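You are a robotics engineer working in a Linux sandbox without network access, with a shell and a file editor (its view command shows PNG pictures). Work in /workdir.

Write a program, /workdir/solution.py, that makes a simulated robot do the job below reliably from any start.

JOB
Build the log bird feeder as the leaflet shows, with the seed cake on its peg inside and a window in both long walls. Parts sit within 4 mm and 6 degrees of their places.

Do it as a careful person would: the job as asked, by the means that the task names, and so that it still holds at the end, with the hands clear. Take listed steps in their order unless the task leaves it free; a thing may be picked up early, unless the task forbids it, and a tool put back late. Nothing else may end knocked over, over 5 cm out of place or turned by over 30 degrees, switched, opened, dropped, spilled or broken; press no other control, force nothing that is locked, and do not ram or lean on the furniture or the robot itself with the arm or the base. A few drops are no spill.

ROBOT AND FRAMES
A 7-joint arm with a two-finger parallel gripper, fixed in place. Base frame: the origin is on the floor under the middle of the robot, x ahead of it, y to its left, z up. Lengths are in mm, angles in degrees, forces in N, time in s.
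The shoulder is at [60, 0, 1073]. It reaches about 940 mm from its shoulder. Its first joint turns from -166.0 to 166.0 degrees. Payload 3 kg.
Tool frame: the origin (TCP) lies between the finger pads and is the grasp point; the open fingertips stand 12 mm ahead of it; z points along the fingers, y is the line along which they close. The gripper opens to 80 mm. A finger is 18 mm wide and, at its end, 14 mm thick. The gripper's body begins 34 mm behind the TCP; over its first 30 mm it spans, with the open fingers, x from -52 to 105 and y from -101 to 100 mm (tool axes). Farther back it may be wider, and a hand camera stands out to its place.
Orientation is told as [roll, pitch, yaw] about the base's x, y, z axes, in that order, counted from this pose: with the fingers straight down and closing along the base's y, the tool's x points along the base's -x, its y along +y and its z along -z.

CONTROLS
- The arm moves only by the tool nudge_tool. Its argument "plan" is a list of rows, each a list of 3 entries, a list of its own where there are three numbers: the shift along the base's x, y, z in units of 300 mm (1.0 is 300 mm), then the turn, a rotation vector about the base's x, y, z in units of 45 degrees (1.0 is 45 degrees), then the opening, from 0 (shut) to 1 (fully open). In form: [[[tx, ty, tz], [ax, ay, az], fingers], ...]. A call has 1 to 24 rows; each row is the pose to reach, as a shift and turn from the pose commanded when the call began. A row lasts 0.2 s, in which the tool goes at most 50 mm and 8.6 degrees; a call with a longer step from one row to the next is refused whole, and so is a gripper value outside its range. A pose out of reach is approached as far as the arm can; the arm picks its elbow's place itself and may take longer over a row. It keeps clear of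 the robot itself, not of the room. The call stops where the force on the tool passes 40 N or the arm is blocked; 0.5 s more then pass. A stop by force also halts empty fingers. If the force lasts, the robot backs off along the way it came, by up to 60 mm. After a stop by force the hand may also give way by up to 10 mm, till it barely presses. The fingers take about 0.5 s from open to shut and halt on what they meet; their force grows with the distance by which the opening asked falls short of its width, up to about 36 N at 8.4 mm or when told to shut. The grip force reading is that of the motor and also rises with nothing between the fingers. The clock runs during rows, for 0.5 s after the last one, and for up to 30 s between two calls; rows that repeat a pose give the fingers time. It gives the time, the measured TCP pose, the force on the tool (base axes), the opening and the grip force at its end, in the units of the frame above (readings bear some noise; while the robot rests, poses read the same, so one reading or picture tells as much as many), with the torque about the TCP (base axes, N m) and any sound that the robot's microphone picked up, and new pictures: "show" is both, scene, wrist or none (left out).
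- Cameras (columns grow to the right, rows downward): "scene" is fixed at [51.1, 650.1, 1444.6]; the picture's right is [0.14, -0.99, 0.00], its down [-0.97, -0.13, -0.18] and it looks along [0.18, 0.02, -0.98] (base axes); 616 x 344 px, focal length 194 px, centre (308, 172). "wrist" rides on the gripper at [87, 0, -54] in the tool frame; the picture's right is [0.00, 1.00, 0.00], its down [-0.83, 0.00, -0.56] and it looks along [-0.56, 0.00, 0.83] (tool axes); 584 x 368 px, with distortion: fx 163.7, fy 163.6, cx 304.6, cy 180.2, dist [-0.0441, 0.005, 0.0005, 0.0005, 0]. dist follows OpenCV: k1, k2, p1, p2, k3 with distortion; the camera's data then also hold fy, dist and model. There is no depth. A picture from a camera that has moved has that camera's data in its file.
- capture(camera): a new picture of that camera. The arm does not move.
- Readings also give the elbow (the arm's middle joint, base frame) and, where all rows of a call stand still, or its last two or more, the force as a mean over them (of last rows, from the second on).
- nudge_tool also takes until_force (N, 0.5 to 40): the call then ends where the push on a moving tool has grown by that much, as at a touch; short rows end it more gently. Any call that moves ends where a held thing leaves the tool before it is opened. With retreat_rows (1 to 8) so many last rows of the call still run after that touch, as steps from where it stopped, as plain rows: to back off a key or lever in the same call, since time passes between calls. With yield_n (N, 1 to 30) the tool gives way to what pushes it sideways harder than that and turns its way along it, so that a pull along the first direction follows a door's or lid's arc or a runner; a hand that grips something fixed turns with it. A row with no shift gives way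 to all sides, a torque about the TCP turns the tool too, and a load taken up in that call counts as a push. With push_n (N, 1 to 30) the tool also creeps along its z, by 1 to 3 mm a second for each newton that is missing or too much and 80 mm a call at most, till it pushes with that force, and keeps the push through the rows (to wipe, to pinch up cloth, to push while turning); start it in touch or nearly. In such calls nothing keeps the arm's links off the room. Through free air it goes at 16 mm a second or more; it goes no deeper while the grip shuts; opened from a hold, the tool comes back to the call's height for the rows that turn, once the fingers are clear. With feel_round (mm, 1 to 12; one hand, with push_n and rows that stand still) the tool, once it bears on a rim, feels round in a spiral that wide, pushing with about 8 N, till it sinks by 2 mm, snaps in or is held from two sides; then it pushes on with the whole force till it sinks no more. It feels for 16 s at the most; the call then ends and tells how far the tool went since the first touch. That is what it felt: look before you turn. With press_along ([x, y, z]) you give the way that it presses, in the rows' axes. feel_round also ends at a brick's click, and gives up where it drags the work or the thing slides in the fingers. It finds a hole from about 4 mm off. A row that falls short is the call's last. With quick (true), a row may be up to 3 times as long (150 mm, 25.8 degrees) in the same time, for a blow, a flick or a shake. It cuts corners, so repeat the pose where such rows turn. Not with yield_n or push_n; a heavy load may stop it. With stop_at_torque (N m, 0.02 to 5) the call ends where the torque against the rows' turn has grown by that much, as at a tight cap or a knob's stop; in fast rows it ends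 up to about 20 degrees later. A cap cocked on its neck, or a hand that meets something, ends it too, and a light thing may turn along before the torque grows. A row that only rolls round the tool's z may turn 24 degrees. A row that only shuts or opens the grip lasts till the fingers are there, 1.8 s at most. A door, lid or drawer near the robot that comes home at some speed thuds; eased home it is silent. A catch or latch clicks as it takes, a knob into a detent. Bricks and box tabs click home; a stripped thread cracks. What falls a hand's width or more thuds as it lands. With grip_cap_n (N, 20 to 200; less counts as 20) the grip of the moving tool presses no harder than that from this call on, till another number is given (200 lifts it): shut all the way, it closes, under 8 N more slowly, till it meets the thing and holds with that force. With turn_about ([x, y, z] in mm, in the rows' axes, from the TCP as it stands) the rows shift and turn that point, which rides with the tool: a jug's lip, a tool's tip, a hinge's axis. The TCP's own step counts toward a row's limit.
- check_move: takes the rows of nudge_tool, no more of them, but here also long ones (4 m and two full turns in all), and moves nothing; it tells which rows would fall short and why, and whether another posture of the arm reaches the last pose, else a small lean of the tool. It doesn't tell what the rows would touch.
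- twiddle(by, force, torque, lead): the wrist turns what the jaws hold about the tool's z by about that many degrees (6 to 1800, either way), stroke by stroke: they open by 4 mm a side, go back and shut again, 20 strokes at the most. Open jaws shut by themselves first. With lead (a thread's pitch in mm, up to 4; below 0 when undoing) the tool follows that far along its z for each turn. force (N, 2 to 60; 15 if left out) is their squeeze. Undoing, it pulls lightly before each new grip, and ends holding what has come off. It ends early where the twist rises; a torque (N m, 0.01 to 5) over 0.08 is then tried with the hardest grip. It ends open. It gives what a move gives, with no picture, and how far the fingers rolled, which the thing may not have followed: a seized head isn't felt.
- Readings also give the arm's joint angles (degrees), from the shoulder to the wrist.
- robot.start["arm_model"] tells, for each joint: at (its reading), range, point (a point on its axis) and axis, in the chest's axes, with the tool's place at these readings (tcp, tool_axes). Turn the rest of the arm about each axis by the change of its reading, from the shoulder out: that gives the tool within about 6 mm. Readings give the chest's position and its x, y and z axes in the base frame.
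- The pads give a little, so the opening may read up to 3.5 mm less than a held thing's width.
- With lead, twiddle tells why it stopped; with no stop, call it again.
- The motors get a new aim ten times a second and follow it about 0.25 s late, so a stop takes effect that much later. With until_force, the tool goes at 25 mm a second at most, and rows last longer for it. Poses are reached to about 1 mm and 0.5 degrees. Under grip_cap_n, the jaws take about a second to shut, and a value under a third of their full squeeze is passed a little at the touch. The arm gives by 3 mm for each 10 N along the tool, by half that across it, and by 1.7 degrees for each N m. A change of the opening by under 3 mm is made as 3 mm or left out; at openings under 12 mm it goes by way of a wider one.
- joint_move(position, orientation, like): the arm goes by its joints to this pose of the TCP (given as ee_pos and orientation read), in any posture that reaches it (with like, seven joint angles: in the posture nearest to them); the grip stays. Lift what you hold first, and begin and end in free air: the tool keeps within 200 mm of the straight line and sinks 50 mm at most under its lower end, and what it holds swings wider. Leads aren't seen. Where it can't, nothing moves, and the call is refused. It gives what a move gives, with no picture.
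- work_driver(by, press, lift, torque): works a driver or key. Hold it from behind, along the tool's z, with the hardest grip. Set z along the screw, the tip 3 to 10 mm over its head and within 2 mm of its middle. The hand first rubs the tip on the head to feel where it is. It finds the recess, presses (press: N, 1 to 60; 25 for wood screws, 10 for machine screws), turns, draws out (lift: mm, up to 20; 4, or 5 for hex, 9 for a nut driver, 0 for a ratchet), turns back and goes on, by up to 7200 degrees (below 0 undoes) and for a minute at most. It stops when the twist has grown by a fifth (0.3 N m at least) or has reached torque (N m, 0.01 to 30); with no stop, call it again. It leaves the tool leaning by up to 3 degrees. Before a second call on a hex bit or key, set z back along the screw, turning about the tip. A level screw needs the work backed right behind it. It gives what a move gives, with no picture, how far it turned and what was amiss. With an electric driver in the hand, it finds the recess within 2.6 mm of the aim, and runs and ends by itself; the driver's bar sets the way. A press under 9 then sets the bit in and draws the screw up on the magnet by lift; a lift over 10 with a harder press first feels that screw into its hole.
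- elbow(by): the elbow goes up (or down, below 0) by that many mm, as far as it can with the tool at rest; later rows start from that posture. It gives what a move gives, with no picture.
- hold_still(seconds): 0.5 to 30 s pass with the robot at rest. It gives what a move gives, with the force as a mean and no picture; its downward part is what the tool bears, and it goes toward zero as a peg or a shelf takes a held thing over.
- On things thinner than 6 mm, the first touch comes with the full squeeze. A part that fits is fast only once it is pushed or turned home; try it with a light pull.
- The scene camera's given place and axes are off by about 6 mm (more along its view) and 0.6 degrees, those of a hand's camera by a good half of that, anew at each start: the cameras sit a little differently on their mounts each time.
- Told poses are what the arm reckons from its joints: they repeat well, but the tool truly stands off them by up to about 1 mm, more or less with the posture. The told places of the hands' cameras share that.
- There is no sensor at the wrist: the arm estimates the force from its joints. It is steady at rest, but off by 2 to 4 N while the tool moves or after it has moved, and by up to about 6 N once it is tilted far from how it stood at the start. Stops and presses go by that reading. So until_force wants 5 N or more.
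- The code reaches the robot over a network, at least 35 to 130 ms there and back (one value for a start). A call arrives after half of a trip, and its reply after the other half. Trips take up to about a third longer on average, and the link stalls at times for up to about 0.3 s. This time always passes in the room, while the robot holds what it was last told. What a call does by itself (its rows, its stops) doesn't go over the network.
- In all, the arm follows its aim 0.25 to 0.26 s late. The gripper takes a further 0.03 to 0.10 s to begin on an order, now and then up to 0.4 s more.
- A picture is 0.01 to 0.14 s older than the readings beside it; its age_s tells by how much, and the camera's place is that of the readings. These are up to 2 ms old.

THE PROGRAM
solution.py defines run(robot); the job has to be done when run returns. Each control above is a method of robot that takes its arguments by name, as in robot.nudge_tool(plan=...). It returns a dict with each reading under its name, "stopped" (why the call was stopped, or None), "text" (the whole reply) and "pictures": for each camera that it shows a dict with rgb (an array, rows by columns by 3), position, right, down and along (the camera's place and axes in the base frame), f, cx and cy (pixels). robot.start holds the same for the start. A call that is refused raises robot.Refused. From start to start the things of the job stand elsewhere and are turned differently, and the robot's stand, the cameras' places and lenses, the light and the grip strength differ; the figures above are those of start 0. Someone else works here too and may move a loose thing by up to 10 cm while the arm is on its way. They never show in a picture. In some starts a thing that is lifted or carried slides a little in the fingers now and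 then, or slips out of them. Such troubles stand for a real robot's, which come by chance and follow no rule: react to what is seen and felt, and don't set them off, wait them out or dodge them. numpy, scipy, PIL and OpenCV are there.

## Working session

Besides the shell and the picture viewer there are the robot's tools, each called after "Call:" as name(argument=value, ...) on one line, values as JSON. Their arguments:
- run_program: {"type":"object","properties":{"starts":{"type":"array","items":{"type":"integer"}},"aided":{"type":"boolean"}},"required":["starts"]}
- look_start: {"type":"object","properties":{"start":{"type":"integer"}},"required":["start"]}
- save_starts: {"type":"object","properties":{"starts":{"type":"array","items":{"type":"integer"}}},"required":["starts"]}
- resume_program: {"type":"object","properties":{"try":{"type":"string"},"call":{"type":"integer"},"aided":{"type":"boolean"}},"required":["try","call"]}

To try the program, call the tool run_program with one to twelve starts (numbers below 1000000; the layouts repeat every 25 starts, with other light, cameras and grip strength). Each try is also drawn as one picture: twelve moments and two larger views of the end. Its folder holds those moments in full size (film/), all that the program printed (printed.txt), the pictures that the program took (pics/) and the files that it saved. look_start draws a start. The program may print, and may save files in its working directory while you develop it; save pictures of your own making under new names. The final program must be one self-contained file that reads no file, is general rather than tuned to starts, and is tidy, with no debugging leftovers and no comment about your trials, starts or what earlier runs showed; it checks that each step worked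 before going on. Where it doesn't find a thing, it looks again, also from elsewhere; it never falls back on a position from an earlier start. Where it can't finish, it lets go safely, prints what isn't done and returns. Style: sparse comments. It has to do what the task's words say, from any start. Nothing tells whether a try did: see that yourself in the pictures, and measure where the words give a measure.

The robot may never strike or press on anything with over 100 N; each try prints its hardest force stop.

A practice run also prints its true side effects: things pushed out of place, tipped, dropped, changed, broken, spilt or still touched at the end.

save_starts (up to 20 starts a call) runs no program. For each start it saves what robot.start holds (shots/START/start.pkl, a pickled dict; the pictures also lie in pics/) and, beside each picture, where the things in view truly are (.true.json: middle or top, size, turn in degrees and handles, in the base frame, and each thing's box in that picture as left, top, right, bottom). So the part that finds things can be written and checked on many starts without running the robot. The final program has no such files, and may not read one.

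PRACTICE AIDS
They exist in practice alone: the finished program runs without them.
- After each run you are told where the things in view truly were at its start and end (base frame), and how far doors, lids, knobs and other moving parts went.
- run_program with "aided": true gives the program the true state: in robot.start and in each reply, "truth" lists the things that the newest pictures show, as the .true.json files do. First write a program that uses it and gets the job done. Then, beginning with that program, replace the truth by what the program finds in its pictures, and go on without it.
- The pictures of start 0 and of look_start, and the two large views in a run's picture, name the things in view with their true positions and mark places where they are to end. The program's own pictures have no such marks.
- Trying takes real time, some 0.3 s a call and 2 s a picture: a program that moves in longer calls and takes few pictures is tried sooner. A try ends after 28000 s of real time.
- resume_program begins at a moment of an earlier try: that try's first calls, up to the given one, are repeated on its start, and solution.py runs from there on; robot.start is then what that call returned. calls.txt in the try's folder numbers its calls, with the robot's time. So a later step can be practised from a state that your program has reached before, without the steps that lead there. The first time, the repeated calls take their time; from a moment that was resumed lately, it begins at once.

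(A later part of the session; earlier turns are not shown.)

```bash
cd /workdir; cat src/e_build.py
```

```text
# ---------------------------------------------------------------- the job

FAMILIES = [["roof half"], ["cake"], ["ridge"], ["perch"], ["notch-up log", "notch-down log", "gable"], ["short log"]]
LOW, HIGH = np.array([-500, -700]), np.array([1100, 1100])
SOFT_GRIP = (56, 50.7, 47.5)  # openings that ease the fingers onto the cake, to about 2 N


class Stuck(Exception):
    pass


def upright(kinds):
    return [(kind, 0) for kind in kinds]


def any_way(kinds):
    """The kinds with the rolls that look different."""
    rolls = {"short log": (0, 45, 90), "notch-up log": (0, 45, 90), "notch-down log": (0, 45), "gable": (0, 60, 90),
             "ridge": (0, 60, 90, 180), "perch": (0, 60, 90)}
    return [(kind, roll) for kind in kinds for roll in rolls.get(kind, [0])]


class Builder:
    def __init__(self, robot):
        self.arm = Arm(robot)
        self.scene = self.mat = None
        self.carried = self.held = self.hold = None

    # ---- getting about

    def route(self, goal):
        """A way over everything, as low as it can be, to a pose in free air."""
        arm, points = self.arm, hand_points(max(self.arm.opening, self.arm.width))[::2]
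        if self.carried:
            points = np.vstack([points, apply(self.held, self.carried.shape.skin[::4])])
        relief = self.scene.relief(self.scene.others(self.carried), (arm.aim[:3, 3] + goal[:3, 3]) / 2, extent=800, cell=4.0)
        options = []
        for pull in (0, 40, 100, 200):
            path = arc(arm.aim, goal, pull)
            clear = (path[:, 2, 3] - relief.room(path, points, 20)).max() + 14
            path[:, 2, 3] = np.linspace(max(arm.aim[2, 3], clear), max(goal[2, 3], clear), len(path))
            options.append((clear + pull / 4 + 100 * np.isinf(strain(path)).sum(), path))
        path = min(options, key=lambda option: option[0])[1]
        lift = [path[0]] * 2 if path[0, 2, 3] > arm.aim[2, 3] + 1 else []
        drop = [path[-1], goal] if path[-1, 2, 3] > goal[2, 3] + 1 else []
        return *lift, *path[1:], *drop

    def travel(self, goal):
        arm = self.arm
        if arm.move(*self.route(goal)):
            return True
        if arm.stopped:
            return False
        arm.straighten()
        return arm.move(*self.route(goal))

    def look_at(self, point, height, yaw=0, pitch=0):
        """A picture from about this height over the point, from further back or up where there is no room."""
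        offset = point - SHOULDER
        relief = self.scene.relief(self.scene.others(self.carried), point, extent=500, cell=4.0)
        for back in range(0, 400, 20):
            pose = from_polar(max(norm(offset[:2]) - back, 360), heading(offset), self.scene.table, yaw, pitch) @ shift(-40, 0, -height)
            pose[2, 3] += max(20 - relief.room(pose[None], hand_points(80), 20)[0], 0)
            if strain(pose[None])[0] < 4:
                break
        self.arm.opening = self.arm.opening if self.carried else 80.0
        self.travel(pose)
        return self.arm.look()

    def swing(self, radius, azimuth):
        arm = self.arm
        for _ in range(2):
            if arm.move(*arc(moved(arm.aim, (OVERVIEW - arm.aim[2, 3]) * Z), from_polar(radius, azimuth, OVERVIEW))):
                return
            arm.straighten()
        raise Stuck("the arm could not look round")

    def sweep(self, radius, azimuths):
        views, now = [], polar(self.arm.aim)[1]
        for azimuth in sorted(azimuths, reverse=abs(now - max(azimuths)) < abs(now - min(azimuths))):
            self.swing(radius, azimuth)
            views.append(self.arm.look())
        return views

    # ---- finding things

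    def find_floor(self):
        """Looks over the table from above; returns the pictures."""
        views = []
        for radius, azimuths in ((400, range(-30, 91, 24)), (560, range(-75, 102, 22))):
            views += self.sweep(radius, azimuths)
            locate_camera(views)
            table, self.mat = find_table(views, LOW, HIGH)
            for floor in detect(upright(["floor"]), 1, views, LOW, HIGH, table, self.mat, least=0.15):
                facing = heading(floor.middle - SHOULDER)
                self.swing(400, facing + 9)
                self.arm.straighten()
                views += self.sweep(620, np.linspace(facing - 45, min(facing + 63, 104), 7))
                fixtures = find_leaflet(views, LOW, HIGH, table, self.mat, facing)
                self.scene = Scene(table, floor, fixtures, Ground(views, LOW, HIGH, table, self.mat, [floor] + fixtures))
                return views
        raise Stuck("the feeder's floor was not found")

    def measure_floor(self, far):
        """Fits the floor, the table's height and the camera's mount to close pictures, and returns these."""
        scene, guess = self.scene, self.arm.mount.copy()
        for rise, least in ((0, 0.6), (-6, 0.56), (6, 0.52), (-3, 0.48), (3, 0.44)):
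            centre, table, self.arm.mount[:] = scene.floor.middle, scene.table + rise, guess
            close = [self.look_at(centre, *how) for how in ((190, 0, 0), (130, -80, 0), (150, 0, -22), (120, 0, 18), (130, 100, 0))]
            for floor in detect(upright(["floor"]), 1, close[:1], centre[:2] - 250, centre[:2] + 250, table, self.mat, least=0.05):
                views = close + nearest_views(far, floor.middle, 3)
                table = calibrate([floor], views, table, (10, 10, 8, 6, 5, 4), 200)
                table = calibrate([floor], views, table, (5, 4, 3, 2, 2, 1.5, 1.5))
                scene.floor.pose = floor.pose
                if evidence(floor, close, [], self.mat) > least:
                    scene.table = table
                    return close
        raise Stuck("the feeder's floor could not be measured")

    def survey(self):
        views = self.find_floor()
        scene, close = self.scene, self.measure_floor(views)
        scene.fixtures = find_leaflet(views, LOW, HIGH, scene.table, self.mat, heading(scene.floor.middle - SHOULDER))
        views += close
        for kinds in FAMILIES:
            scene.loose += detect(upright(kinds), self.lacking(kinds) + 1, views, LOW, HIGH, scene.table, self.mat, scene.others(None), 0.2)
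        for part in sorted(scene.loose, key=lambda p: heading(p.middle - SHOULDER)):
            if not any(norm(v.eye - part.middle) < 270 for v in nearest_views(views, part.middle, 1)):
                views.append(self.look_at(part.middle, 150))
        found = [identify(part, upright(kinds), views, scene.others(part), scene.table, self.mat)
                 for kinds in FAMILIES for part in scene.loose if part.kind in kinds]
        scene.loose = []
        self.adopt([part for part in found if part.score > FOUND])
        scene.table = calibrate(scene.others(None), views, scene.table, (2, 1.5, 1.5, 1.2))
        scene.ground = Ground(views, LOW, HIGH, scene.table, self.mat, scene.others(None) + scene.fixtures)
        if any(map(self.lacking, FAMILIES)):
            self.search(scene.floor.middle)

    def lacking(self, kinds):
        """How many parts of these kinds are not accounted for."""
        pieces = set(map(piece, kinds))
        return sum(STOCK[name] for name in pieces) - sum(piece(p.kind) in pieces for p in self.scene.others(None))

    def adopt(self, parts):
        for part in distinct(parts, self.scene.others(None)):
            if self.lacking([part.kind]):
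                self.scene.loose.append(part)
                self.scene.ground.explain(part)

    def spot_missing(self, views, around, spread, least, lifts=(0,)):
        scene = self.scene
        low, high = np.maximum(around[:2] - spread, LOW), np.minimum(around[:2] + spread, HIGH)
        return [part for kinds in FAMILIES if self.lacking(kinds) for part in
                detect(any_way(kinds), self.lacking(kinds), views, low, high, scene.table, self.mat, scene.others(None), least, lifts)]

    def examine(self, around, heights, lifts=(0,)):
        """Looks at a place from several sides, till what is missing has been found there."""
        views = []
        for height, (yaw, pitch) in zip(heights, ((0, 0), (80, 0), (0, -22), (-60, 12))):
            views.append(self.look_at(around, height, yaw, pitch))
            if self.scene.floor in self.review(views[-1], 280):
                self.find_house()
            if len(views) in (1, len(heights)):
                more = len(views) > 1
                self.adopt(self.spot_missing(views, around, 260, FOUND + 0.1 if more else SURE, lifts if more else (0,)))
            if not any(map(self.lacking, FAMILIES)):
                return True
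        return False

    def search(self, around):
        """Looks for the parts that are not where they were thought to be: near a place first, then all over the table."""
        around, lifts = np.append(around[:2], self.scene.table), (0, 25, 60, 95)
        if self.examine(around, (210, 200, 190, 220), lifts):
            return
        facing = heading(self.scene.floor.middle - SHOULDER)
        views = self.sweep(560, np.linspace(facing - 50, min(facing + 70, 100), 7))
        for part in self.spot_missing(views, around, 2000, 0.15, lifts[:2]):
            if self.lacking([part.kind]) and self.examine(part.middle, (150, 150, 170), lifts):
                return

    def still_there(self, part, view):
        """Refits a loose part to the picture; False if it isn't there."""
        trial = settle(copy.copy(part), [view], self.scene.others(part), self.mat)
        if trial.score > FOUND:
            part.pose, part.score = trial.pose, trial.score
        return trial.score > FOUND

    def review(self, view, radius):
        """Returns the things that should show well in this picture and don't; the loose ones among them are forgotten."""
        scene, gone = self.scene, []

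        def shows(part, others):
            spots, distance = part.skin[::40], norm(part.middle - view.eye)
            return distance < min(radius, 2 * (view.eye[2] - scene.table)) and len(view.sees(spots, part.near(others))) > 0.7 * len(spots)

        for part in scene.loose:
            if part is not self.carried and shows(part, scene.others(part)):
                if evidence(part, [view], scene.others(part), self.mat) < FOUND and not self.still_there(part, view):
                    gone.append(part)
        scene.loose = [p for p in scene.loose if p not in gone]
        if shows(scene.floor, scene.loose) and self.house_score(scene.house, [view]) < FOUND / 2 and not self.track_house(view):
            gone.append(scene.floor)
        return gone

    def house_score(self, house, views):
        return np.mean([evidence(part, views, [p for p in house + self.scene.loose if p is not part], self.mat) for part in house[-2:]])

    def refit_house(self, floor_pose, views, slack):
        """Fits the house to the pictures, starting with its floor in this pose; False if it isn't there."""
        scene = self.scene
        change = moved(floor_pose, (scene.table - floor_pose[2, 3]) * Z) @ inv(scene.floor.pose)
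        house = [Part(p.kind, change @ p.pose) for p in scene.house]
        fit(house, views, house[0].near(scene.loose), (6, 4, 2.5, 1.5), slack)
        if self.house_score(house, views) < FOUND / 2:
            return False
        for part, fitted in zip(scene.house, house):
            part.pose = fitted.pose
        return True

    def track_house(self, view):
        return self.refit_house(self.scene.floor.pose, [view], (3, 3, 0.3, 1e-3, 1e-3, 2))

    def find_house(self):
        scene, centre = self.scene, self.scene.floor.middle
        for height in (200, 260):
            views = [self.look_at(centre, height, yaw) for yaw in (0, 80)]
            for floor in detect(upright(["floor"]), 1, views, centre[:2] - 280, centre[:2] + 280, scene.table, self.mat, least=0.02):
                if self.refit_house(floor.pose, views, FLAT):
                    return scene.ground.explain(scene.floor)
        raise Stuck("the feeder is no longer where it stood, and was not found again")

    def track_held(self, view):
        """Refits the carried part, which may have slid or been pressed square in the fingers."""
        part, tool, trials = self.carried, view.tool, []
        others, centre = part.near(self.scene.others(part)), apply(self.held, self.hold.tool[:3, 3])
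        kind, slack = ("pinched cake", (0.3, 1, 1, 1, 1, 0.01)) if part.kind == "cake" else (part.kind, (4, 1, 4, 1, 4, 1))
        for dx, dz, pitch in itertools.product((0, 7, -7), (0, 6), (0, 9, -9)) if part.kind != "cake" else [(0, 0, 0)]:
            trial = Part(kind, tool @ shift(*centre + (dx, 0, dz)) @ turn(Y, pitch) @ shift(*-centre) @ self.held)
            fit([trial], [view], others, (10, 7, 4, 3, 2, 1.5), slack, tool[:3, :3])
            trial.score = evidence(trial, [view], others, self.mat)
            trials.append(trial)
            if trial.score > FOUND + 0.15:
                break
        best = max(trials, key=lambda p: p.score + 0.08 * (p is trials[0]))
        part.pose, part.score, self.held = best.pose, best.score, inv(tool) @ best.pose

    def slot_pose(self, step, slot, view):
        """Where the slot is, going by the parts that it rests on."""
        scene = self.scene
        supports = [p for p in scene.house if p.step is not None and p.step == STEPS[step][2]]
        if not supports:
            return scene.floor.pose @ slot
        for part in supports:
            fit([part], [view], scene.others(part), (2, 1.5, 1.2), (0.15, 0.15, 0.02, 1e-3, 0.02, 0.1), part.pose[:3, :3])
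        nominal = np.array([apply(p.slot, X * apply(inv(p.slot), slot[:3, 3])[0]) for p in supports])
        actual = np.array([apply(p.pose @ inv(p.slot), point) for p, point in zip(supports, nominal)])
        yaw = heading(actual[1] - actual[0]) - heading(nominal[1] - nominal[0])
        return shift(*actual.mean(0)) @ turn(Z, yaw) @ shift(*-nominal.mean(0)) @ slot

    # ---- handling

    def pick(self, grasp):
        """Takes the part up; False if it has to be planned anew."""
        arm, scene, part = self.arm, self.scene, grasp.part
        arm.opening, planned = grasp.opening, part.pose @ grasp.tool
        if not self.travel(moved(planned, 55 * Z)):
            return self.back_off(planned, part.middle)
        view = arm.look()
        if not self.still_there(part, view):
            scene.loose.remove(part)
        gone = self.review(view, 230) if part in scene.loose else [part]
        if gone:
            self.search(gone[0].middle)
            return False
        goal = part.pose @ grasp.tool
        if rows_between(planned, goal, 12) > 0.5:
            return False
        if not (arm.move(moved(goal, 40 * Z)) and arm.move(goal, pace=5, until_force=10)):
            return self.back_off(planned, part.middle)
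        for opening in SOFT_GRIP if part.kind == "cake" else [0]:
            arm.grip(opening)
        if not self.gripped(grasp, 0.3 * abs(polar(goal)[5]) + 3 * part.propped):
            arm.grip(grasp.opening)
            return self.back_off(planned, part.middle)
        if part.kind == "cake":
            spin = turn(Z, heading(-grasp.tool[:, 0]))
            part.pose, grasp = part.pose @ spin, grasp._replace(tool=inv(spin) @ grasp.tool)
        self.carried, self.held, self.hold = part, inv(arm.pose) @ part.pose, grasp
        self.held[1, 3] -= apply(self.held, grasp.tool[:3, 3])[1]
        arm.rise(30, pace=12)
        return self.holding()

    def back_off(self, pose, around):
        """After a failed approach: notes the pose, gets clear and looks at what lies around."""
        self.scene.failed.append(pose)
        self.arm.rise(50)
        self.search(around)
        return False

    def gripped(self, grasp, slack):
        if grasp.part.kind == "cake":
            return self.arm.width > SOFT_GRIP[-1] - 3 and self.arm.squeeze < 6
        return abs(self.arm.width - grasp.width + 0.7) < 2.5 + slack and self.arm.width > 3

    def holding(self):
        """Whether the part is still in the fingers; if not, it is looked for."""
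        arm, part = self.arm, self.carried
        part.pose = arm.pose @ self.held
        if part.kind == "cake":
            if arm.squeeze > 0.8 or colour_share(part, [arm.look()], [], self.mat) > 0.35:
                return True
        elif self.gripped(self.hold, 6):
            return True
        self.carried = None
        self.scene.loose.remove(part)
        arm.rise(40)
        self.search(part.middle)
        return False

    def carry(self, pose, height):
        """Brings the held part to this height over a pose; False if it didn't get there."""
        arrived = self.travel(moved(pose @ inv(self.held), height * Z))
        if self.holding() and not arrived:
            self.scene.failed.append(pose @ inv(self.held))
            self.arm.rise(30)
        return arrived and self.carried is not None

    def let_go(self):
        arm, part = self.arm, self.carried
        part.pose, self.carried = arm.pose @ self.held, None
        arm.grip(self.hold.width + 4)
        arm.move(arm.aim @ shift(z=-18), moved(arm.aim @ shift(z=-18), 32 * Z), pace=12)

    def set_aside(self, step):
        arm, part = self.arm, self.carried
        self.track_held(arm.look())
        spot = self.scene.free_spot(part, self.held, round(self.hold.width + 4), step)
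        if spot is None:
            raise Stuck(f"there is no room to put the {part.kind} down")
        if not self.carry(spot, 20):
            return
        self.track_held(arm.look())
        arm.move(moved(spot @ inv(self.held), 8 * Z))
        arm.move(moved(spot @ inv(self.held), -4 * Z), pace=2, until_force=7)
        if self.holding():
            self.let_go()
            part.pose, part.propped = spot, False
            self.expect(part)

    def expect(self, part):
        """Makes sure that a part lies where it was left, or else finds it."""
        if not self.still_there(part, self.arm.look()):
            self.scene.loose.remove(part)
            self.search(part.middle)

    def insert(self, seat):
        """Lowers the held part; where it catches, slides it in widening rings under a light push."""
        arm, spot = self.arm, (0, 0, 0)

        def at(height, x, y, yaw):
            return moved(seat @ shift(x, y) @ turn(Z, yaw), height * Z) @ inv(self.held)

        def height():
            return (inv(seat) @ arm.pose @ self.held)[2, 3] / seat[2, 2]

        for _ in range(4):
            arm.move(at(-2, *spot), pace=2, until_force=8)
            level = height()
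            if level < 1.2:
                return True
            for radius in (0.7, 1.3, 1.9, 2.5)[:2 if level < 2.2 else 4]:
                ring = [(radius * np.cos(a), radius * np.sin(a), 0.2 * radius * np.sin(3 * a))
                        for a in np.linspace(0, 2 * np.pi, int(6 + 4 * radius))]
                arm.run([at(level - 1.4, *point) for point in ring])
                if height() < level - 0.8:
                    spot = ring[-1]
                    break
            else:
                return level < 2.2
        return False

    def build_in(self, step, slot, variant):
        arm, scene, part, depth = self.arm, self.scene, self.carried, BUILD[self.carried.kind].depth
        seat = scene.floor.pose @ slot @ variant
        if not self.carry(seat, depth + 14):
            return
        for _ in range(3):
            view = arm.look()
            self.track_held(view)
            if not self.track_house(view):
                return self.find_house()
            seat = self.slot_pose(step, slot, view) @ variant
            arm.move(moved(seat @ inv(self.held), (depth + 3) * Z), pace=6)
            if self.insert(seat):
                break
            arm.move(moved(seat @ inv(self.held), (depth + 10) * Z), pace=4)
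            if not self.holding():
                return
        else:
            return scene.failed.append(seat @ inv(self.held))
        square = scene.floor.pose @ slot @ variant @ inv(self.held)
        square[2, 3] = arm.pose[2, 3] + 0.3
        arm.move(square, pace=1.5)
        self.let_go()
        part.step, part.slot = step, slot if part.kind == "roof half" else slot @ variant
        scene.loose.remove(part)
        view = arm.look()
        self.track_house(view)
        scene.house.append(part)
        self.check_seat(part, view)
        if arm.swivel > 25:
            arm.straighten()

    def check_seat(self, part, view):
        """Measures how a part of the house sits; if it is out of its place, it counts as loose again."""
        scene, pose, trials = self.scene, self.slot_pose(part.step, part.slot, view), []
        for height, pitch in ((0, 0), (6, 0), (3, 3), (3, -3)):
            trial = Part(part.kind, moved(pose, height * Z) @ turn(Y, pitch))
            fit([trial], [view], scene.others(part), (5, 3, 2, 1.5), (2, 2, 2, 1, 2, 1), pose[:3, :3])
            trial.score = evidence(trial, [view], scene.others(part), self.mat)
            trials.append(trial)
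        best = max(trials, key=lambda p: p.score + 0.03 * (p is trials[0]))
        step, rotvec = gap(pose, best.pose)
        part.score = best.score
        if best.score > FOUND and norm(best.skin - apply(pose, part.shape.skin)).max() < 3.6:
            part.pose = moved(pose, step * (1, 1, 0), rotvec * Z)
            return
        scene.house.remove(part)
        part.pose, part.propped = best.pose, True
        if best.score > FOUND + 0.1:
            scene.loose.append(part)
        else:
            self.search(part.middle)

    def supply(self, kind):
        """The loose parts for a step; a window log that lies otherwise counts as one of this kind, turned over."""
        parts = [p for p in self.scene.loose if piece(p.kind) == piece(kind)]
        others = sum(p.kind != kind and p.pose[2, 2] > 0.7 for p in parts + self.scene.house if piece(p.kind) == piece(kind))
        for part in parts:
            if part.kind != kind and (part.pose[2, 2] <= 0.7 or others > 2 and not any(p.kind == kind for p in parts)):
                part.kind, part.pose = kind, part.pose @ shift(z=24) @ turn(X, 180)
        return [p for p in parts if p.kind == kind]

    def choose(self, step, slots):
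        """The next grasp, and whether its part is to be built in rather than moved out of the way."""
        scene, kind = self.scene, STEPS[step][0]
        if not self.supply(kind):
            self.search(scene.floor.middle)
        parts = self.supply(kind)
        if not parts:
            raise Stuck(f"no {kind} was found")
        grasps = [scene.grasp(p, scene.others(p), slots) for p in parts]
        if all(g.tool is None for g in grasps):
            grasps = [scene.next_grasp(p, slots) for p in parts]
        grasp = min(grasps, key=lambda g: g.cost + norm(g.part.middle - scene.floor.middle) / 80 - 100 * g.part.propped)
        if grasp.tool is None:
            raise Stuck(f"the hand can't get at a {kind}")
        urgent = scene.endangered(step, grasp.part)
        rescue = scene.next_grasp(urgent) if urgent else None
        return (rescue, False) if rescue and rescue.tool is not None else (grasp, grasp.part.kind == kind)

    def do_step(self, step):
        wanted = False
        for _ in range(24):
            slots = self.scene.open_slots(step)
            if not slots:
                return
            if not self.carried:
                grasp, wanted = self.choose(step, slots)
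                if not self.pick(grasp):
                    continue
            seat = self.scene.seat_for(self.carried, self.held, slots) if wanted else None
            if seat:
                self.build_in(step, *seat)
            else:
                self.set_aside(step)
        raise Stuck(f"the {STEPS[step][0]} would not go in")

    def build(self):
        for step in range(len(STEPS)):
            self.do_step(step)
        self.look_at(self.scene.floor.middle, 290)


def run(robot):
    builder = Builder(robot)
    try:
        builder.survey()
        builder.build()
    except Stuck as reason:
        print("Not finished:", reason)
```

```bash
cd /workdir; cat src/a_shapes.py src/c_plan.py src/d_arm.py
```

```text
"""Builds the log bird feeder in the leaflet's order, guided by the hand camera. Units: mm, degrees, N."""
import contextlib
import copy
import functools
import itertools
from collections import Counter, namedtuple

import cv2
import numpy as np
from scipy.optimize import least_squares
from scipy.spatial.transform import Rotation

X, Y, Z = np.eye(3)


# ---------------------------------------------------------------- poses

def shift(x=0.0, y=0.0, z=0.0):
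    pose = np.eye(4)
    pose[:3, 3] = x, y, z
    return pose


def turn(axis, angle=1.0):
    pose = np.eye(4)
    pose[:3, :3] = Rotation.from_rotvec(np.asarray(axis, float) * angle, degrees=True).as_matrix()
    return pose


def inv(pose):
    out = np.eye(4)
    out[:3, :3] = pose[:3, :3].T
    out[:3, 3] = -pose[:3, 3] @ pose[:3, :3]
    return out


def apply(pose, points):
    return np.asarray(points, float) @ pose[:3, :3].T + pose[:3, 3]


def gap(start, goal):
    """Shift and rotation vector from one pose to another, in base axes."""
    rotvec = Rotation.from_matrix(goal[:3, :3] @ start[:3, :3].T).as_rotvec(degrees=True)
    return goal[:3, 3] - start[:3, 3], rotvec


def moved(pose, step, rotvec=(0, 0, 0)):
    out = pose.copy()
    out[:3, :3] = turn(rotvec)[:3, :3] @ pose[:3, :3]
    out[:3, 3] += step
    return out


def norm(v):
    return np.linalg.norm(v, axis=-1)


def wrap(angle, period=360):
    return (angle + period / 2) % period - period / 2


def heading(v):
    return np.degrees(np.arctan2(v[1], v[0]))


# ---------------------------------------------------------------- solids, as lists of bounding planes

def plane(normal, point):
    normal = np.array(normal, float) / norm(normal)
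    return [*normal, normal @ point]


def box(xs, ys, zs):
    return [side for axis, span in zip((X, Y, Z), (xs, ys, zs))
            for side in ([*-axis, -min(span)], [*axis, max(span)])]


def cone(x, y, zs, radius, top=None, sides=18, squash=1.0):
    lean, scale = 0 if top is None else (radius - top) / (zs[1] - zs[0]), np.array([1, squash, 1])
    ring = [np.array([np.cos(a), np.sin(a), 0]) for a in np.arange(sides) * 2 * np.pi / sides]
    return [[0, 0, -1, -zs[0]], [0, 0, 1, zs[1]]] + [plane(d / scale + lean * Z, d * scale * radius + (x, y, zs[0])) for d in ring]


def log_solids(length, notch, window=0, y=0.0, z=12.0, sides=(1, -1)):
    """An octagonal log with its axis at (y, z); `window` is the side that is cut out, 1 for the top."""
    half, ys = length / 2, (y - 9, y + 9)
    bevels = [plane((0, a, b), (0, y + 4.5 * a, z + 12 * b)) for a in (1, -1) for b in (1, -1)]
    ramp = lambda d: [plane((-d * 13.4, 0, 7.2 * window), (d * 27, 0, z - 1.4 * window))]
    core = (z - 6 * window, z - 1.4 * window) if window else (z - 6 if -1 in sides else z - 1, z + 6)
    solids = [box((-half, half), ys, core)]
    for s in sides:
        zs = (z + 6 * s, z + 12 * s)
        solids += [box((d * (notch + 9.5), d * half), ys, zs) + bevels for d in (1, -1)]
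        if s == window:
            solids += [box((0, d * (notch - 9.5)), ys, zs) + bevels + ramp(d) for d in (1, -1)]
            solids += [box((0, d * half), ys, (z - 1.4 * s, z + 6 * s)) + ramp(d) for d in (1, -1)]
        else:
            solids.append(box((9.5 - notch, notch - 9.5), ys, zs) + bevels)
    return solids


def feet(half, notch, width, depth):
    spans = ((-half, -notch - 9.8), (9.8 - notch, notch - 9.8), (notch + 9.8, half))
    return [box(xs, (-width, width), (0, depth)) for xs in spans]


class Shape:
    """A union of coloured convex solids, with sample points on its edges and faces."""

    def __init__(self, *groups, rings=(), spacing=3.0):
        self.solids = [np.array(s, float) for _, solids in groups for s in solids]
        hues = [hue for hue, solids in groups for _ in solids]
        edges, faces, corners, skin = [], [], [], []
        for planes, hue in zip(self.solids, hues):
            ends = []
            for i, j, a, b in self.segments(planes):
                ends += [a, b]
                count = max(1, round(norm(b - a) / spacing))
                along = (b - a) / norm(b - a)
                points = a + np.outer((np.arange(count) + 0.5) / count, b - a)
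                edges += [(p, along, planes[i, :3], planes[j, :3]) for p in points[self.creased(points, planes[i, :3], along)]]
            corners += ends
            faces += [(p, side[:3], hue) for side in planes for p in self.face_points(planes, side, np.array(ends), 7, 14)]
            skin += [self.face_points(planes, side, np.array(ends), spacing, 200) for side in planes]
        for centre, radius in rings:
            for a in np.arange(12) * np.pi / 6:
                out = np.array([np.cos(a), np.sin(a), 0])
                edges.append((centre + radius * out, np.cross(Z, out), Z, -out))
        self.points, self.along, self.left, self.right = (np.array(column) for column in zip(*edges))
        self.rounded = (self.left * self.right).sum(1) > 0.92
        self.spots, self.normals, self.hues = (np.array(column) for column in zip(*faces))
        self.corners = np.unique(np.round(corners, 2), axis=0)
        self.skin = np.vstack(skin + [self.points, self.corners]).astype(np.float32)
        self.low, self.high = self.corners.min(0), self.corners.max(0)
        self.middle = (self.low + self.high) / 2
        self.radius = norm(self.corners - self.middle).max()

    @staticmethod
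    def segments(planes):
        for i, j in itertools.combinations(range(len(planes)), 2):
            along = np.cross(planes[i, :3], planes[j, :3])
            if norm(along) < 1e-6:
                continue
            along /= norm(along)
            point = np.linalg.solve([planes[i, :3], planes[j, :3], along], [planes[i, 3], planes[j, 3], 0])
            room, rate = planes[:, 3] - planes[:, :3] @ point, planes[:, :3] @ along
            if (room[abs(rate) < 1e-9] < -1e-6).any():
                continue
            first, last = (room[rate < -1e-9] / rate[rate < -1e-9]).max(), (room[rate > 1e-9] / rate[rate > 1e-9]).min()
            if last - first > 0.4:
                yield i, j, point + first * along, point + last * along

    def creased(self, points, normal, along):
        angles = (np.arange(48) + 0.5) * np.pi / 24
        circle = np.outer(np.cos(angles), normal) + np.outer(np.sin(angles), np.cross(along, normal))
        filled = (self.distance(points[:, None] + 0.15 * circle) < 1e-6).mean(1)
        return (abs(filled - 0.5) > 0.03) & (filled < 0.97)

    def face_points(self, planes, side, corners, spacing, most):
        corners = corners[abs(corners @ side[:3] - side[3]) < 1e-4]
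        if len(corners) < 3:
            return np.zeros((0, 3))
        u = np.cross(side[:3], Y if abs(side[0]) > 0.9 else X)
        axes = np.array([u, np.cross(side[:3], u)]) / norm(u)
        flat = corners @ axes.T
        ticks = [a + (b - a) * (np.arange(n) + 0.5) / n
                 for a, b in zip(flat.min(0), flat.max(0)) for n in [int(np.clip((b - a) / spacing, 1, most))]]
        points = np.array(list(itertools.product(*ticks))) @ axes + side[:3] * side[3]
        points = points[(points @ planes[:, :3].T < planes[:, 3] + 1e-4).all(1)]
        return points[self.distance(points + 0.3 * side[:3]) > 0]

    def distance(self, points):
        """A lower bound of the distance to the shape; below zero inside it."""
        return np.min([(points @ planes[:, :3].T - planes[:, 3]).max(-1) for planes in self.solids], axis=0)

    def hides(self, points, eye):
        hidden = np.zeros(len(points), bool)
        rays = eye - points
        rays[abs(rays) < 1e-9] = 1e-9
        a, b = (self.low - points) / rays, (self.high - points) / rays
        near = np.nonzero(np.maximum(np.minimum(a, b).max(1), 0) <= np.maximum(a, b).min(1) + 1e-6)[0]
        points, rays = points[near], rays[near] / norm(rays[near])[:, None]
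        for planes in self.solids if len(near) else ():
            rate = rays @ planes[:, :3].T
            reach = (planes[:, 3] - 0.03 - points @ planes[:, :3].T) / np.where(abs(rate) < 1e-9, 1e-9, rate)
            enter, leave = np.where(rate < -1e-9, reach, -1e9).max(1), np.where(rate > -1e-9, reach, 1e9).min(1)
            hidden[near] |= (enter < leave) & (leave > 0.4)
        return hidden


# ---------------------------------------------------------------- the kit

PALE, BOARD, RUST, DARK, SEED, RED, GREEN, MAT, PAPER = range(9)
SLOPE = 24.0


def gable_solids():
    solids = feet(82.8, 58, 9, 6)
    for d in (1, -1):
        roof = [plane((d * np.tan(np.radians(SLOPE)), 0, 1), (d * 82.8, 0, 15.6))]
        solids += [box((0, d * 82.8), (-9, 9), (6, 35.6)) + roof, box((d * 7.6, d * 82.8), (-9, 9), (35.6, 60)) + roof]
    return solids


def roof_solids():
    spans = ((-81.8, -48.35), (-39.65, 39.65), (48.35, 81.8))
    return ([box(xs, (-52.8, -20.4), (0, 6.5)) for xs in [(-81.8, 81.8)]] + [box(xs, (-20.4, -8.8), (0, 6.5)) for xs in spans]
            + [box((-81.8, 81.8), (-8.8, 52.8), (0, 6.5))])


# Each part has x along its length and its origin under its middle; the floor's is under the cake's peg.
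SHAPES = {
    "floor": Shape((BOARD, [box((-90, 90), (-105, 75), (0, 14.9))]),
                   (RUST, [s for y in (44, -44) for s in log_solids(166, 58, y=y, z=16, sides=(1,))]),
                   (PALE, [cone(0, 0, (14.9, 34.5), 3.9)] + [cone(x, -88, (14.9, 26.7), 2.9) for x in (40, -40)])),
    "cake": Shape((SEED, [cone(0, 0, (0, 23.5), 24.8, sides=30)]), rings=[(z * Z, 5.3) for z in (0, 23.5)]),
    "pinched cake": Shape((SEED, [cone(0, 0, (0.3, 23.5), 24.8, sides=30, squash=0.955)]), rings=[(z * Z, 5.1) for z in (0, 23.5)]),
    "short log": Shape((PALE, log_solids(138, 44))),
    "notch-up log": Shape((RUST, log_solids(166, 58, window=1))),
    "notch-down log": Shape((RUST, log_solids(166, 58, window=-1))),
    "perch": Shape((GREEN, [s for x in (40, -40) for s in (cone(x, 0, (0, 31.8), 7.9), cone(x, 0, (31.8, 34.9), 7.9, 4.9))]
                    + [box((-40, 40), (-4.8, 4.8), (18.6, 28.6))])),
    "gable": Shape((RUST, gable_solids()), (PALE, [cone(x, 0, (30, 47.6), 3) for x in (45, -45)])),
    "ridge": Shape((RED, feet(85.5, 44, 6.8, 7.6) + [box((-85.5, 85.5), (-6.8, 6.8), (7.6, 39.6))])),
    "roof half": Shape((DARK, roof_solids()), (PALE, [box((-81.3, 81.3), (11.3, 22.6), (6.5, 19.4))])),
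    "leaflet": Shape((PAPER, [box((-210, 210), (0, 300), (5, 265))
                              + [plane((0, d * 3 ** 0.5, 1), (0, 150, 264.8)) for d in (1, -1)]]), spacing=4),
}


# ---------------------------------------------------------------- the leaflet's steps

def roof_slot(side, raised=0):
    """A roof half on its pegs; with its eave raised by some degrees it rests on its upper edge."""
    return turn(Z, side) @ shift(45 + raised / 8, 0, 113.6 + 0.73 * raised) @ turn(Z, -90) @ turn(X, raised - SLOPE) @ shift(0, 14.6, -3.25)


def across(height):
    return [shift(x, 0, height) @ turn(Z, 90) for x in (58, -58)]


def lengthwise(height):
    return [shift(0, y, height) for y in (44, -44)]


# Each step has a kind, its places on the floor and the step that it rests on.
STEPS = [("cake", [shift(0, 0, 15)], None), ("short log", across(16.2), None), ("notch-up log", lengthwise(28.5), 1),
         ("short log", across(40.7), 2), ("notch-down log", lengthwise(53), 3), ("short log", across(65.2), 4),
         ("perch", [shift(0, -88, 15)], None), ("gable", lengthwise(77.5), 5), ("ridge", [shift(0, 0, 106) @ turn(Z, 90)], 7),
         ("roof half", [roof_slot(0), roof_slot(180)], 7)]

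# How wide each kind is in the fingers, how far from its middle it rests, and how deep it is lowered into its seat.
Build = namedtuple("Build", "width span depth")
BUILD = {"cake": Build(49.6, 0, 20), "short log": Build(18, 44, 6), "notch-up log": Build(18, 58, 6), "notch-down log": Build(18, 58, 6),
         "perch": Build(9.6, 40, 12), "gable": Build(18, 58, 6), "ridge": Build(13.6, 44, 21), "roof half": Build(11.3, 44, 22)}


def piece(kind):
    """The two kinds of window log are one piece, either way up."""
    return "window log" if kind.startswith("notch") else kind


STOCK = Counter(piece(kind) for kind, slots, _ in STEPS for _ in slots)


@functools.cache
def rests(kind):
    """The ways that a part can lie, with the regrasps that it takes to get it upright; long ones are stood on end for that."""
    ways = [(0, 0, 0)]
    if piece(kind) in ("short log", "window log", "ridge"):
        ways += [(1, 0, 90), (1, 0, -90), (2, 90, 0), (2, -90, 0), (2, 180, 0)]
    elif kind in ("gable", "perch"):
        ways += [(1, 90, 0), (1, -90, 0)]
    return [(regrasps, resting(kind, roll, pitch)) for regrasps, roll, pitch in ways]


def best_rest(kind, tool, opening):
    """The way nearest to upright in which the part can be put down from this hold, with its regrasps."""
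    for regrasps, rest in rests(kind):
        if (rest @ tool)[2, 2] < -0.64 and apply(rest @ tool, hand_points(opening)[::3])[:, 2].min() > 0.5:
            return regrasps, rest
    return 3, None


def variants(kind):
    """The ways to bring a part into its slot, as poses in the slot's frame with their costs."""
    if kind == "roof half":
        return [(inv(roof_slot(0)) @ roof_slot(0, raised), raised / 2) for raised in (0, 6, 12)]
    return [(turn(Z, angle), 0) for angle in range(0, 360, 15 if kind == "cake" else 180)]


# ---------------------------------------------------------------- planning

SHOULDER = np.array([60, 0, 1073])
DOWN = turn(Y, 180)
FINGER = Shape((0, finger_solids(0)[:2])).skin
BODY = Shape((0, [box((-32, 32), (-102, 102), (-100, -34)) + [plane((d * 12, 0, 10), (d * 22, 0, -34)) for d in (1, -1)],
                  box((-53, 0), (-40, 40), (-100, -58)), box((0, 80), (-16, 16), (-100, -58)),
                  box((68, 116), (-18, 18), (-95, -42))]), spacing=6).skin
WRIST = Shape((0, [cone(0, 0, (-260, -100), 60, sides=8)]), spacing=30).skin
SET_ASIDE = 15.0
Grasp = namedtuple("Grasp", "cost part tool width opening")


@functools.lru_cache(64)
def hand_points(opening):
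    finger = FINGER + opening / 2 * Y
    return np.vstack([BODY[BODY[:, 2] > -90], WRIST, finger, finger * (1, -1, 1)]).astype(np.float32)


def twist(poses):
    """The hand's yaw against the line from the shoulder, in the range that the wrist turns through."""
    return wrap(heading(-poses[..., :2, 0].T) - heading((poses[..., :3, 3] - SHOULDER).T) - 45) + 45


def strain(poses):
    """How awkward each tool pose is for the arm; infinite where it is out of reach."""
    axis = poses[:, :3, 2]
    back = SHOULDER - (poses[:, :3, 3] - 207 * axis)
    along = (back * axis).sum(1)
    stretch, wrung = np.hypot(along, norm(back - along[:, None] * axis) - 88), abs(twist(poses) - 45)
    cost = np.maximum(abs(stretch - 460) - 220, 0) / 10 + np.maximum(wrung - 100, 0) / 25
    return np.where((stretch > 190) & (stretch < 710) & (wrung < 157) & (axis[:, 2] < -0.6), cost, np.inf)


class Relief:
    """The heights of everything on the table around a spot."""
< truncated lines 328-350 >
...    """A cost for how near the hand comes to things; infinite where it would touch."""
        cost, points = strain(poses), hand_points(opening)
        for margin, price in ((least, np.inf), (3, 3), (6, 1)):
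            open_ = np.nonzero(np.isfinite(cost))[0]
            cost[open_[self.room(poses[open_], points, margin) < margin - 0.1]] += price
        return cost


def pinches(kind, rest):
    """Tool poses from above, across the part as it lies, with their costs and the part's width there."""
    shape, pad = SHAPES[kind], np.array(list(itertools.product(np.linspace(-7.5, 7.5, 6), [0], np.linspace(-4.5, 10.5, 6))))
    top, steps = apply(rest, shape.corners)[:, 2].max(), (shape.high[0] - 5) // 9
    places = [(0, 17)] if kind == "cake" else itertools.product(np.arange(-steps, steps + 1) * 9, np.arange(14, top + 9, 3))
    for (x, z), pitch in itertools.product(places, (0, 10, -10, 20, -20, 30, -30, 45, -45)):
        pose = inv(rest) @ shift(x, 0, z) @ turn(Y, pitch) @ DOWN
        skin = apply(inv(pose), shape.skin)
        between = skin[(abs(skin[:, 0]) < 9) & (abs(skin[:, 2] - 3) < 9), 1]
        if len(between) and np.ptp(between) < 60:
            pose, width = pose @ shift(y=(between.min() + between.max()) / 2), round(np.ptp(between), 1)
            touching = (shape.distance(apply(pose, [pad + side * (width / 2 - 1) * Y for side in (1, -1)])) < 0).mean()
            if touching > 0.24:
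                yield 4 * (1 - touching) + 25 * max(0.38 - touching, 0) + (x / 35) ** 2 + (pitch / 14) ** 2, pose, width


@functools.cache
def grips(kind):
    """Costs, tool poses in the part's frame, widths, openings, and how often the part has to be put down before it can be built in."""
    options = []
    for _, rest in [way for way in rests(kind) if way[1][2, 0] ** 2 < 0.5]:
        for (cost, pose, width), roll in itertools.product(pinches(kind, rest), (0, 8, -8, 15, -15, 22, -22) if rest[2, 2] > 0.5 else [0]):
            steady = roll == 0 and pose[2, 2] < -0.93 and abs(pose[0, 3]) <= 0.66 * BUILD[kind].span + 0.1 and abs(width - BUILD[kind].width) < 1
            tilted, opening = pose @ turn(X, roll), round(width + 6 + 0.6 * abs(roll))
            for tool in [spin @ tilted for spin, _ in variants(kind)] if kind == "cake" else [tilted, tilted @ turn(Z, 180)]:
                options.append((cost + abs(roll) / 2, tool, width, opening, 0 if steady else 1 + best_rest(kind, tool, opening)[0]))
    return [np.array(column) for column in zip(*sorted((o for o in options if o[4] < 4), key=lambda o: o[0] + SET_ASIDE * o[4]))]


class Scene:
    """What is known of the table: the house so far (its floor first), the loose parts and what else is in the way."""

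    def __init__(self, table, floor, fixtures, ground):
        self.table, self.house, self.fixtures, self.ground = table, [floor], fixtures, ground
        self.loose, self.failed = [], []

    @property
    def floor(self):
        return self.house[0]

    def relief(self, parts, centre, **size):
        return Relief([p.skin for p in parts + self.fixtures] + [self.ground.clutter], self.table, centre, **size)

    def others(self, part):
        return [p for p in self.house + self.loose if p is not part]

    def planned(self, first, last):
        return [Part(kind, self.floor.pose @ slot) for kind, slots, _ in STEPS[first:last] for slot in slots]

    def open_slots(self, step):
        return [slot for slot in STEPS[step][1] if not any(p.step == step and norm(p.slot[:3, 3] - slot[:3, 3]) < 1 for p in self.house)]

    def doubt(self, poses):
        """A cost for tool poses like those that the hand has failed at."""
        return sum(6.0 * (norm(poses[:, :3, 3] - pose[:3, 3]) < 20) * ((poses[:, :3, :3] * pose[:3, :3]).sum((1, 2)) > 2.992)
                   for pose in self.failed)

    def seat_costs(self, site, kind, slots, tools):
        """The cost of building with each grasp, by slot and variant."""
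        cost = lambda poses: site.crowding(poses, BUILD[kind].width + 3, 1) + self.doubt(poses)
        return np.array([[price + cost(self.floor.pose @ slot @ variant @ tools) for variant, price in variants(kind)] for slot in slots])

    def grasp(self, part, obstacles, slots=()):
        """The best grasp of the part; each time that it has to be put down on its way into a slot costs SET_ASIDE."""
        costs, poses, widths, openings, detours = grips(part.kind)
        around, itself = self.relief(obstacles, part.middle), Relief([part.skin], self.table, part.middle, 200)
        site = self.relief(obstacles, self.floor.middle) if slots else None
        costs = costs + SET_ASIDE * detours + 1e3 * np.isinf(strain(part.pose @ poses)) + self.doubt(part.pose @ poses)
        order = np.argsort(costs, kind="stable")
        best = Grasp(np.inf, part, None, None, None)
        for chunk in np.array_split(order, len(order) // 60 + 1):
            if costs[chunk[0]] >= min(best.cost, 1e3):
                break
            for opening in np.unique(openings[chunk]):
                chosen = chunk[openings[chunk] == opening]
                chosen = chosen[itself.room(part.pose @ poses[chosen], hand_points(opening), 1.5) > 1]
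                total = costs[chosen] + around.crowding(part.pose @ poses[chosen], opening)
                if site:
                    fit_for = np.nonzero((detours[chosen] == 0) & (total < best.cost))[0]
                    total[fit_for] += self.seat_costs(site, part.kind, slots, poses[chosen[fit_for]]).min((0, 1)).clip(max=SET_ASIDE)
                if len(total) and total.min() < best.cost:
                    best = Grasp(total.min(), part, poses[chosen[total.argmin()]], widths[chosen[total.argmin()]], opening)
        for wider in (8, 8) if best.tool is not None else ():
            if around.room(part.pose @ best.tool[None], hand_points(best.opening + wider), 3)[0] > 1:
                best = best._replace(opening=best.opening + wider)
        return best

    def seat_for(self, part, held, slots):
        """The slot and the variant that suit this hold; None if there is no such."""
        tool = inv(held)
        if abs(tool[0, 3]) > 0.66 * BUILD[part.kind].span + 8 or tool[2, 2] > -0.88 or abs(tool[2, 1]) > 0.1:
            return None
        costs = self.seat_costs(self.relief(self.others(part), self.floor.middle), part.kind, slots, tool[None])[..., 0]
        slot, variant = np.unravel_index(costs.argmin(), costs.shape)
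        return (slots[slot], variants(part.kind)[variant][0]) if costs.min() < SET_ASIDE else None

    def next_grasp(self, part, slots=(), avoid=()):
        """A grasp of the part or, if it is hemmed in, of a loose part that has to go first."""
        direct = self.grasp(part, self.others(part), slots)
        if direct.tool is not None or len(avoid) > 1:
            return direct
        neighbours = [p for p in part.near(self.loose) if p not in avoid]
        groups = [[p] for p in neighbours] + [list(pair) for pair in itertools.combinations(neighbours, 2)]
        if np.isfinite(self.grasp(part, self.house).cost):
            for group in sorted(groups, key=lambda g: sum(norm(p.middle - part.middle) for p in g))[:12]:
                if np.isfinite(self.grasp(part, [p for p in self.others(part) if p not in group]).cost):
                    first = self.next_grasp(group[0], (), avoid + (part,))
                    if first.tool is not None:
                        return first._replace(cost=first.cost + 2 * SET_ASIDE)
        return direct

    def endangered(self, step, spared):
        """A loose part that the hand could hardly get at once this step is built."""
        coming = self.planned(step, step + 1)
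        for part in self.floor.near(self.loose, 60):
            if part is not spared:
                later = [p for p in part.near(self.loose) if turn_of(p.kind, step) >= turn_of(part.kind, step) and p is not spared]
                if self.grasp(part, self.house + coming + later).cost > self.grasp(part, self.house + later).cost + 8:
                    return part
        return None

    def free_spot(self, part, held, opening, step):
        """A pose on the bare mat, as upright as the hold allows, where the part can be picked up well when its turn comes."""
        centre, (regrasps, rest) = self.floor.middle, best_rest(part.kind, inv(held), opening)
        if rest is None:
            return None
        now = self.relief(self.others(part), centre, extent=800, cell=4.0)
        later = self.relief(self.others(part) + self.planned(step, turn_of(part.kind, step, last=True) + 1), centre, extent=800, cell=4.0)
        places = self.ground.mosaic.points[::2, ::2][self.ground.mat[::2, ::2]]
        places = places[abs(norm(places[:, :2] - SHOULDER[:2]) - 560) < 200]
        poses = np.tile([turn(Z, yaw) @ rest for yaw in range(0, 360, 15)], (len(places), 1, 1))
        poses[:, :3, 3] += np.repeat(places, 24, axis=0)
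        hands, hand = poses @ inv(held), part.pose @ inv(held)
        costs = norm(poses[:, :2, 3] - part.pose[:2, 3]) / 60 + abs(twist(hands) - twist(hand)) / 90 + strain(hands) + self.doubt(hands)
        outline = apply(inv(rest), apply(rest, part.shape.skin[::len(part.shape.skin) // 60]) * (1, 1, 0) + Z)
        _, tools, _, openings, detours = grips(part.kind)
        usual = np.nonzero((detours <= regrasps) & ((rest @ tools)[:, 2, 2] < -0.64))[0][:4]
        for margin in (32, 24, 12):
            for chunk in np.array_split(poses[np.argsort(costs)[:np.isfinite(costs).sum()]], 200):
                chunk = chunk[self.ground.holds(outline @ chunk[:, :3, :3].transpose(0, 2, 1) + chunk[:, None, :3, 3])]
                chunk = chunk[later.room(chunk, outline, margin) > 0]
                chunk = chunk[now.room(chunk @ inv(held), hand_points(opening + 4), 8) > 0]
                easy = [(strain(chunk @ tools[k]) < 2) & (later.room(chunk @ tools[k], hand_points(openings[k] + 4), 12) > 1) for k in usual]
                for pose in chunk[np.any(easy, axis=0)]:
                    return pose
        return None


def turn_of(kind, step, last=False):
    """The next step, or the last, that takes a part of this kind."""
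    return ([k for k in range(step, len(STEPS)) if STEPS[k][0] == kind] or [step])[-last]


# ---------------------------------------------------------------- the arm

OVERVIEW = SHOULDER[2] - 8


def polar(pose):
    roll, pitch, _ = Rotation.from_matrix((pose @ DOWN)[:3, :3]).as_euler("xyz", degrees=True)
    offset = pose[:3, 3] - SHOULDER
    return np.array([norm(offset[:2]), heading(offset), pose[2, 3], twist(pose), pitch, roll])


def from_polar(radius, azimuth, height, yaw=0, pitch=0, roll=0):
    return (shift(*SHOULDER[:2], height) @ turn(Z, azimuth) @ shift(radius)
            @ turn(Z, yaw) @ turn(Y, pitch) @ turn(X, roll) @ DOWN)


def arc(start, goal, pull=0):
    """Poses a row apart on a way round the shoulder, pulled towards it in the middle."""
    a, b = polar(start), polar(goal)

    def poses(count):
        steps = [a + (b - a) * t - (pull * np.sin(np.pi * t), 0, 0, 0, 0, 0) for t in np.linspace(0, 1, count + 1)]
        return np.array([from_polar(max(step[0], min(a[0], b[0], 360)), *step[1:]) for step in steps])

    return poses(int(10.5 * max(rows_between(*pair) for pair in itertools.pairwise(poses(10)))) + 1)


def rows_between(start, goal, pace=45):
    step, rotvec = gap(start, goal)
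    return max(norm(step) / pace, norm(rotvec) / 8)


def upright_posture(pose):
    """Roughly the joint angles that reach the pose with the elbow on top."""
    radius, azimuth, height, yaw = polar(pose)[:4]
    upper, fore, wrist = 326.6, 392.8, np.array([radius - 88, height + 207 - SHOULDER[2]])
    angle = lambda a, b, opposite: np.degrees(np.arccos(np.clip((a * a + b * b - opposite ** 2) / (2 * a * b), -1, 1)))
    lean, bend = 75.4 - heading(wrist) - angle(upper, norm(wrist), fore), 206.8 - angle(upper, fore, norm(wrist))
    return [float(a) for a in (azimuth, lean, 0, bend, 0, 180 - lean - bend, -yaw)]


class Arm:
    """Keeps track of the commanded pose; poses are those that the hand camera's place implies."""

    def __init__(self, robot):
        self.robot, self.mount, self.offset, self.opening = robot, np.eye(4), np.zeros(3), 80.0
        self.read(robot.start)
        self.aim = self.pose.copy()

    def read(self, reply):
        roll, pitch, yaw = reply["orientation"]
        self.pose = shift(*self.offset + reply["ee_pos"]) @ turn(Z, yaw) @ turn(Y, pitch) @ turn(X, roll) @ DOWN
        self.width, self.squeeze = reply["width"], reply["finger_force"]
        self.stopped, self.swivel = reply["stopped"], abs(reply["joint angles"][2])

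    def run(self, poses, **options):
        """One call through these poses; False if it was stopped or fell short."""
        plan = [[(step / 300).tolist(), (rotvec / 45).tolist(), self.opening / 80]
                for step, rotvec in (gap(self.aim, pose) for pose in poses)]
        self.read(self.robot.nudge_tool(plan=plan, **options))
        line, swing = gap(self.aim, poses[-1])
        miss, tilt = gap(poses[-1], self.pose)
        arrived = not self.stopped and norm(miss) < 5 and norm(tilt) < 3
        if self.stopped and "until_force" in options and norm(line) > 0.5:
            share = np.clip(1 + miss @ line / (line @ line), 0, 1)
            self.aim = moved(self.aim, share * line, share * swing)
        else:
            self.aim = poses[-1] if arrived else self.pose.copy()
        return arrived

    def move(self, *goals, pace=45.0, **options):
        poses = []
        for start, goal in zip((self.aim,) + goals, goals):
            step, rotvec = gap(start, goal)
            count = int(rows_between(start, goal, pace)) + 1
            poses += [moved(start, step * k / count, rotvec * k / count) for k in range(1, count + 1)]
        return all(self.run(poses[k:k + 24], **options) for k in range(0, len(poses), 24))

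    def rise(self, height, **options):
        return self.move(moved(self.aim, height * Z), **options)

    def straighten(self):
        """Brings the elbow back on top, high over the table."""
        self.rise(OVERVIEW - self.aim[2, 3])
        angles = Rotation.from_matrix((self.aim @ DOWN)[:3, :3]).as_euler("xyz", degrees=True)
        with contextlib.suppress(self.robot.Refused):
            self.read(self.robot.joint_move(position=(self.aim[:3, 3] - self.offset).tolist(), orientation=angles.tolist(),
                                            like=upright_posture(self.aim)))
            self.aim = self.pose.copy()

    def grip(self, opening):
        self.opening = min(opening, 80.0)
        if not self.run([self.aim] * 3):
            self.run([self.aim] * 2)

    def look(self):
        view = View(self.robot.capture(camera="wrist")["pictures"]["wrist"], self.pose, self.width, self.mount)
        change = view.tool[:3, 3] - self.pose[:3, 3]
        self.offset, self.aim, self.pose = self.offset + change, moved(self.aim, change), view.tool
        return view
```

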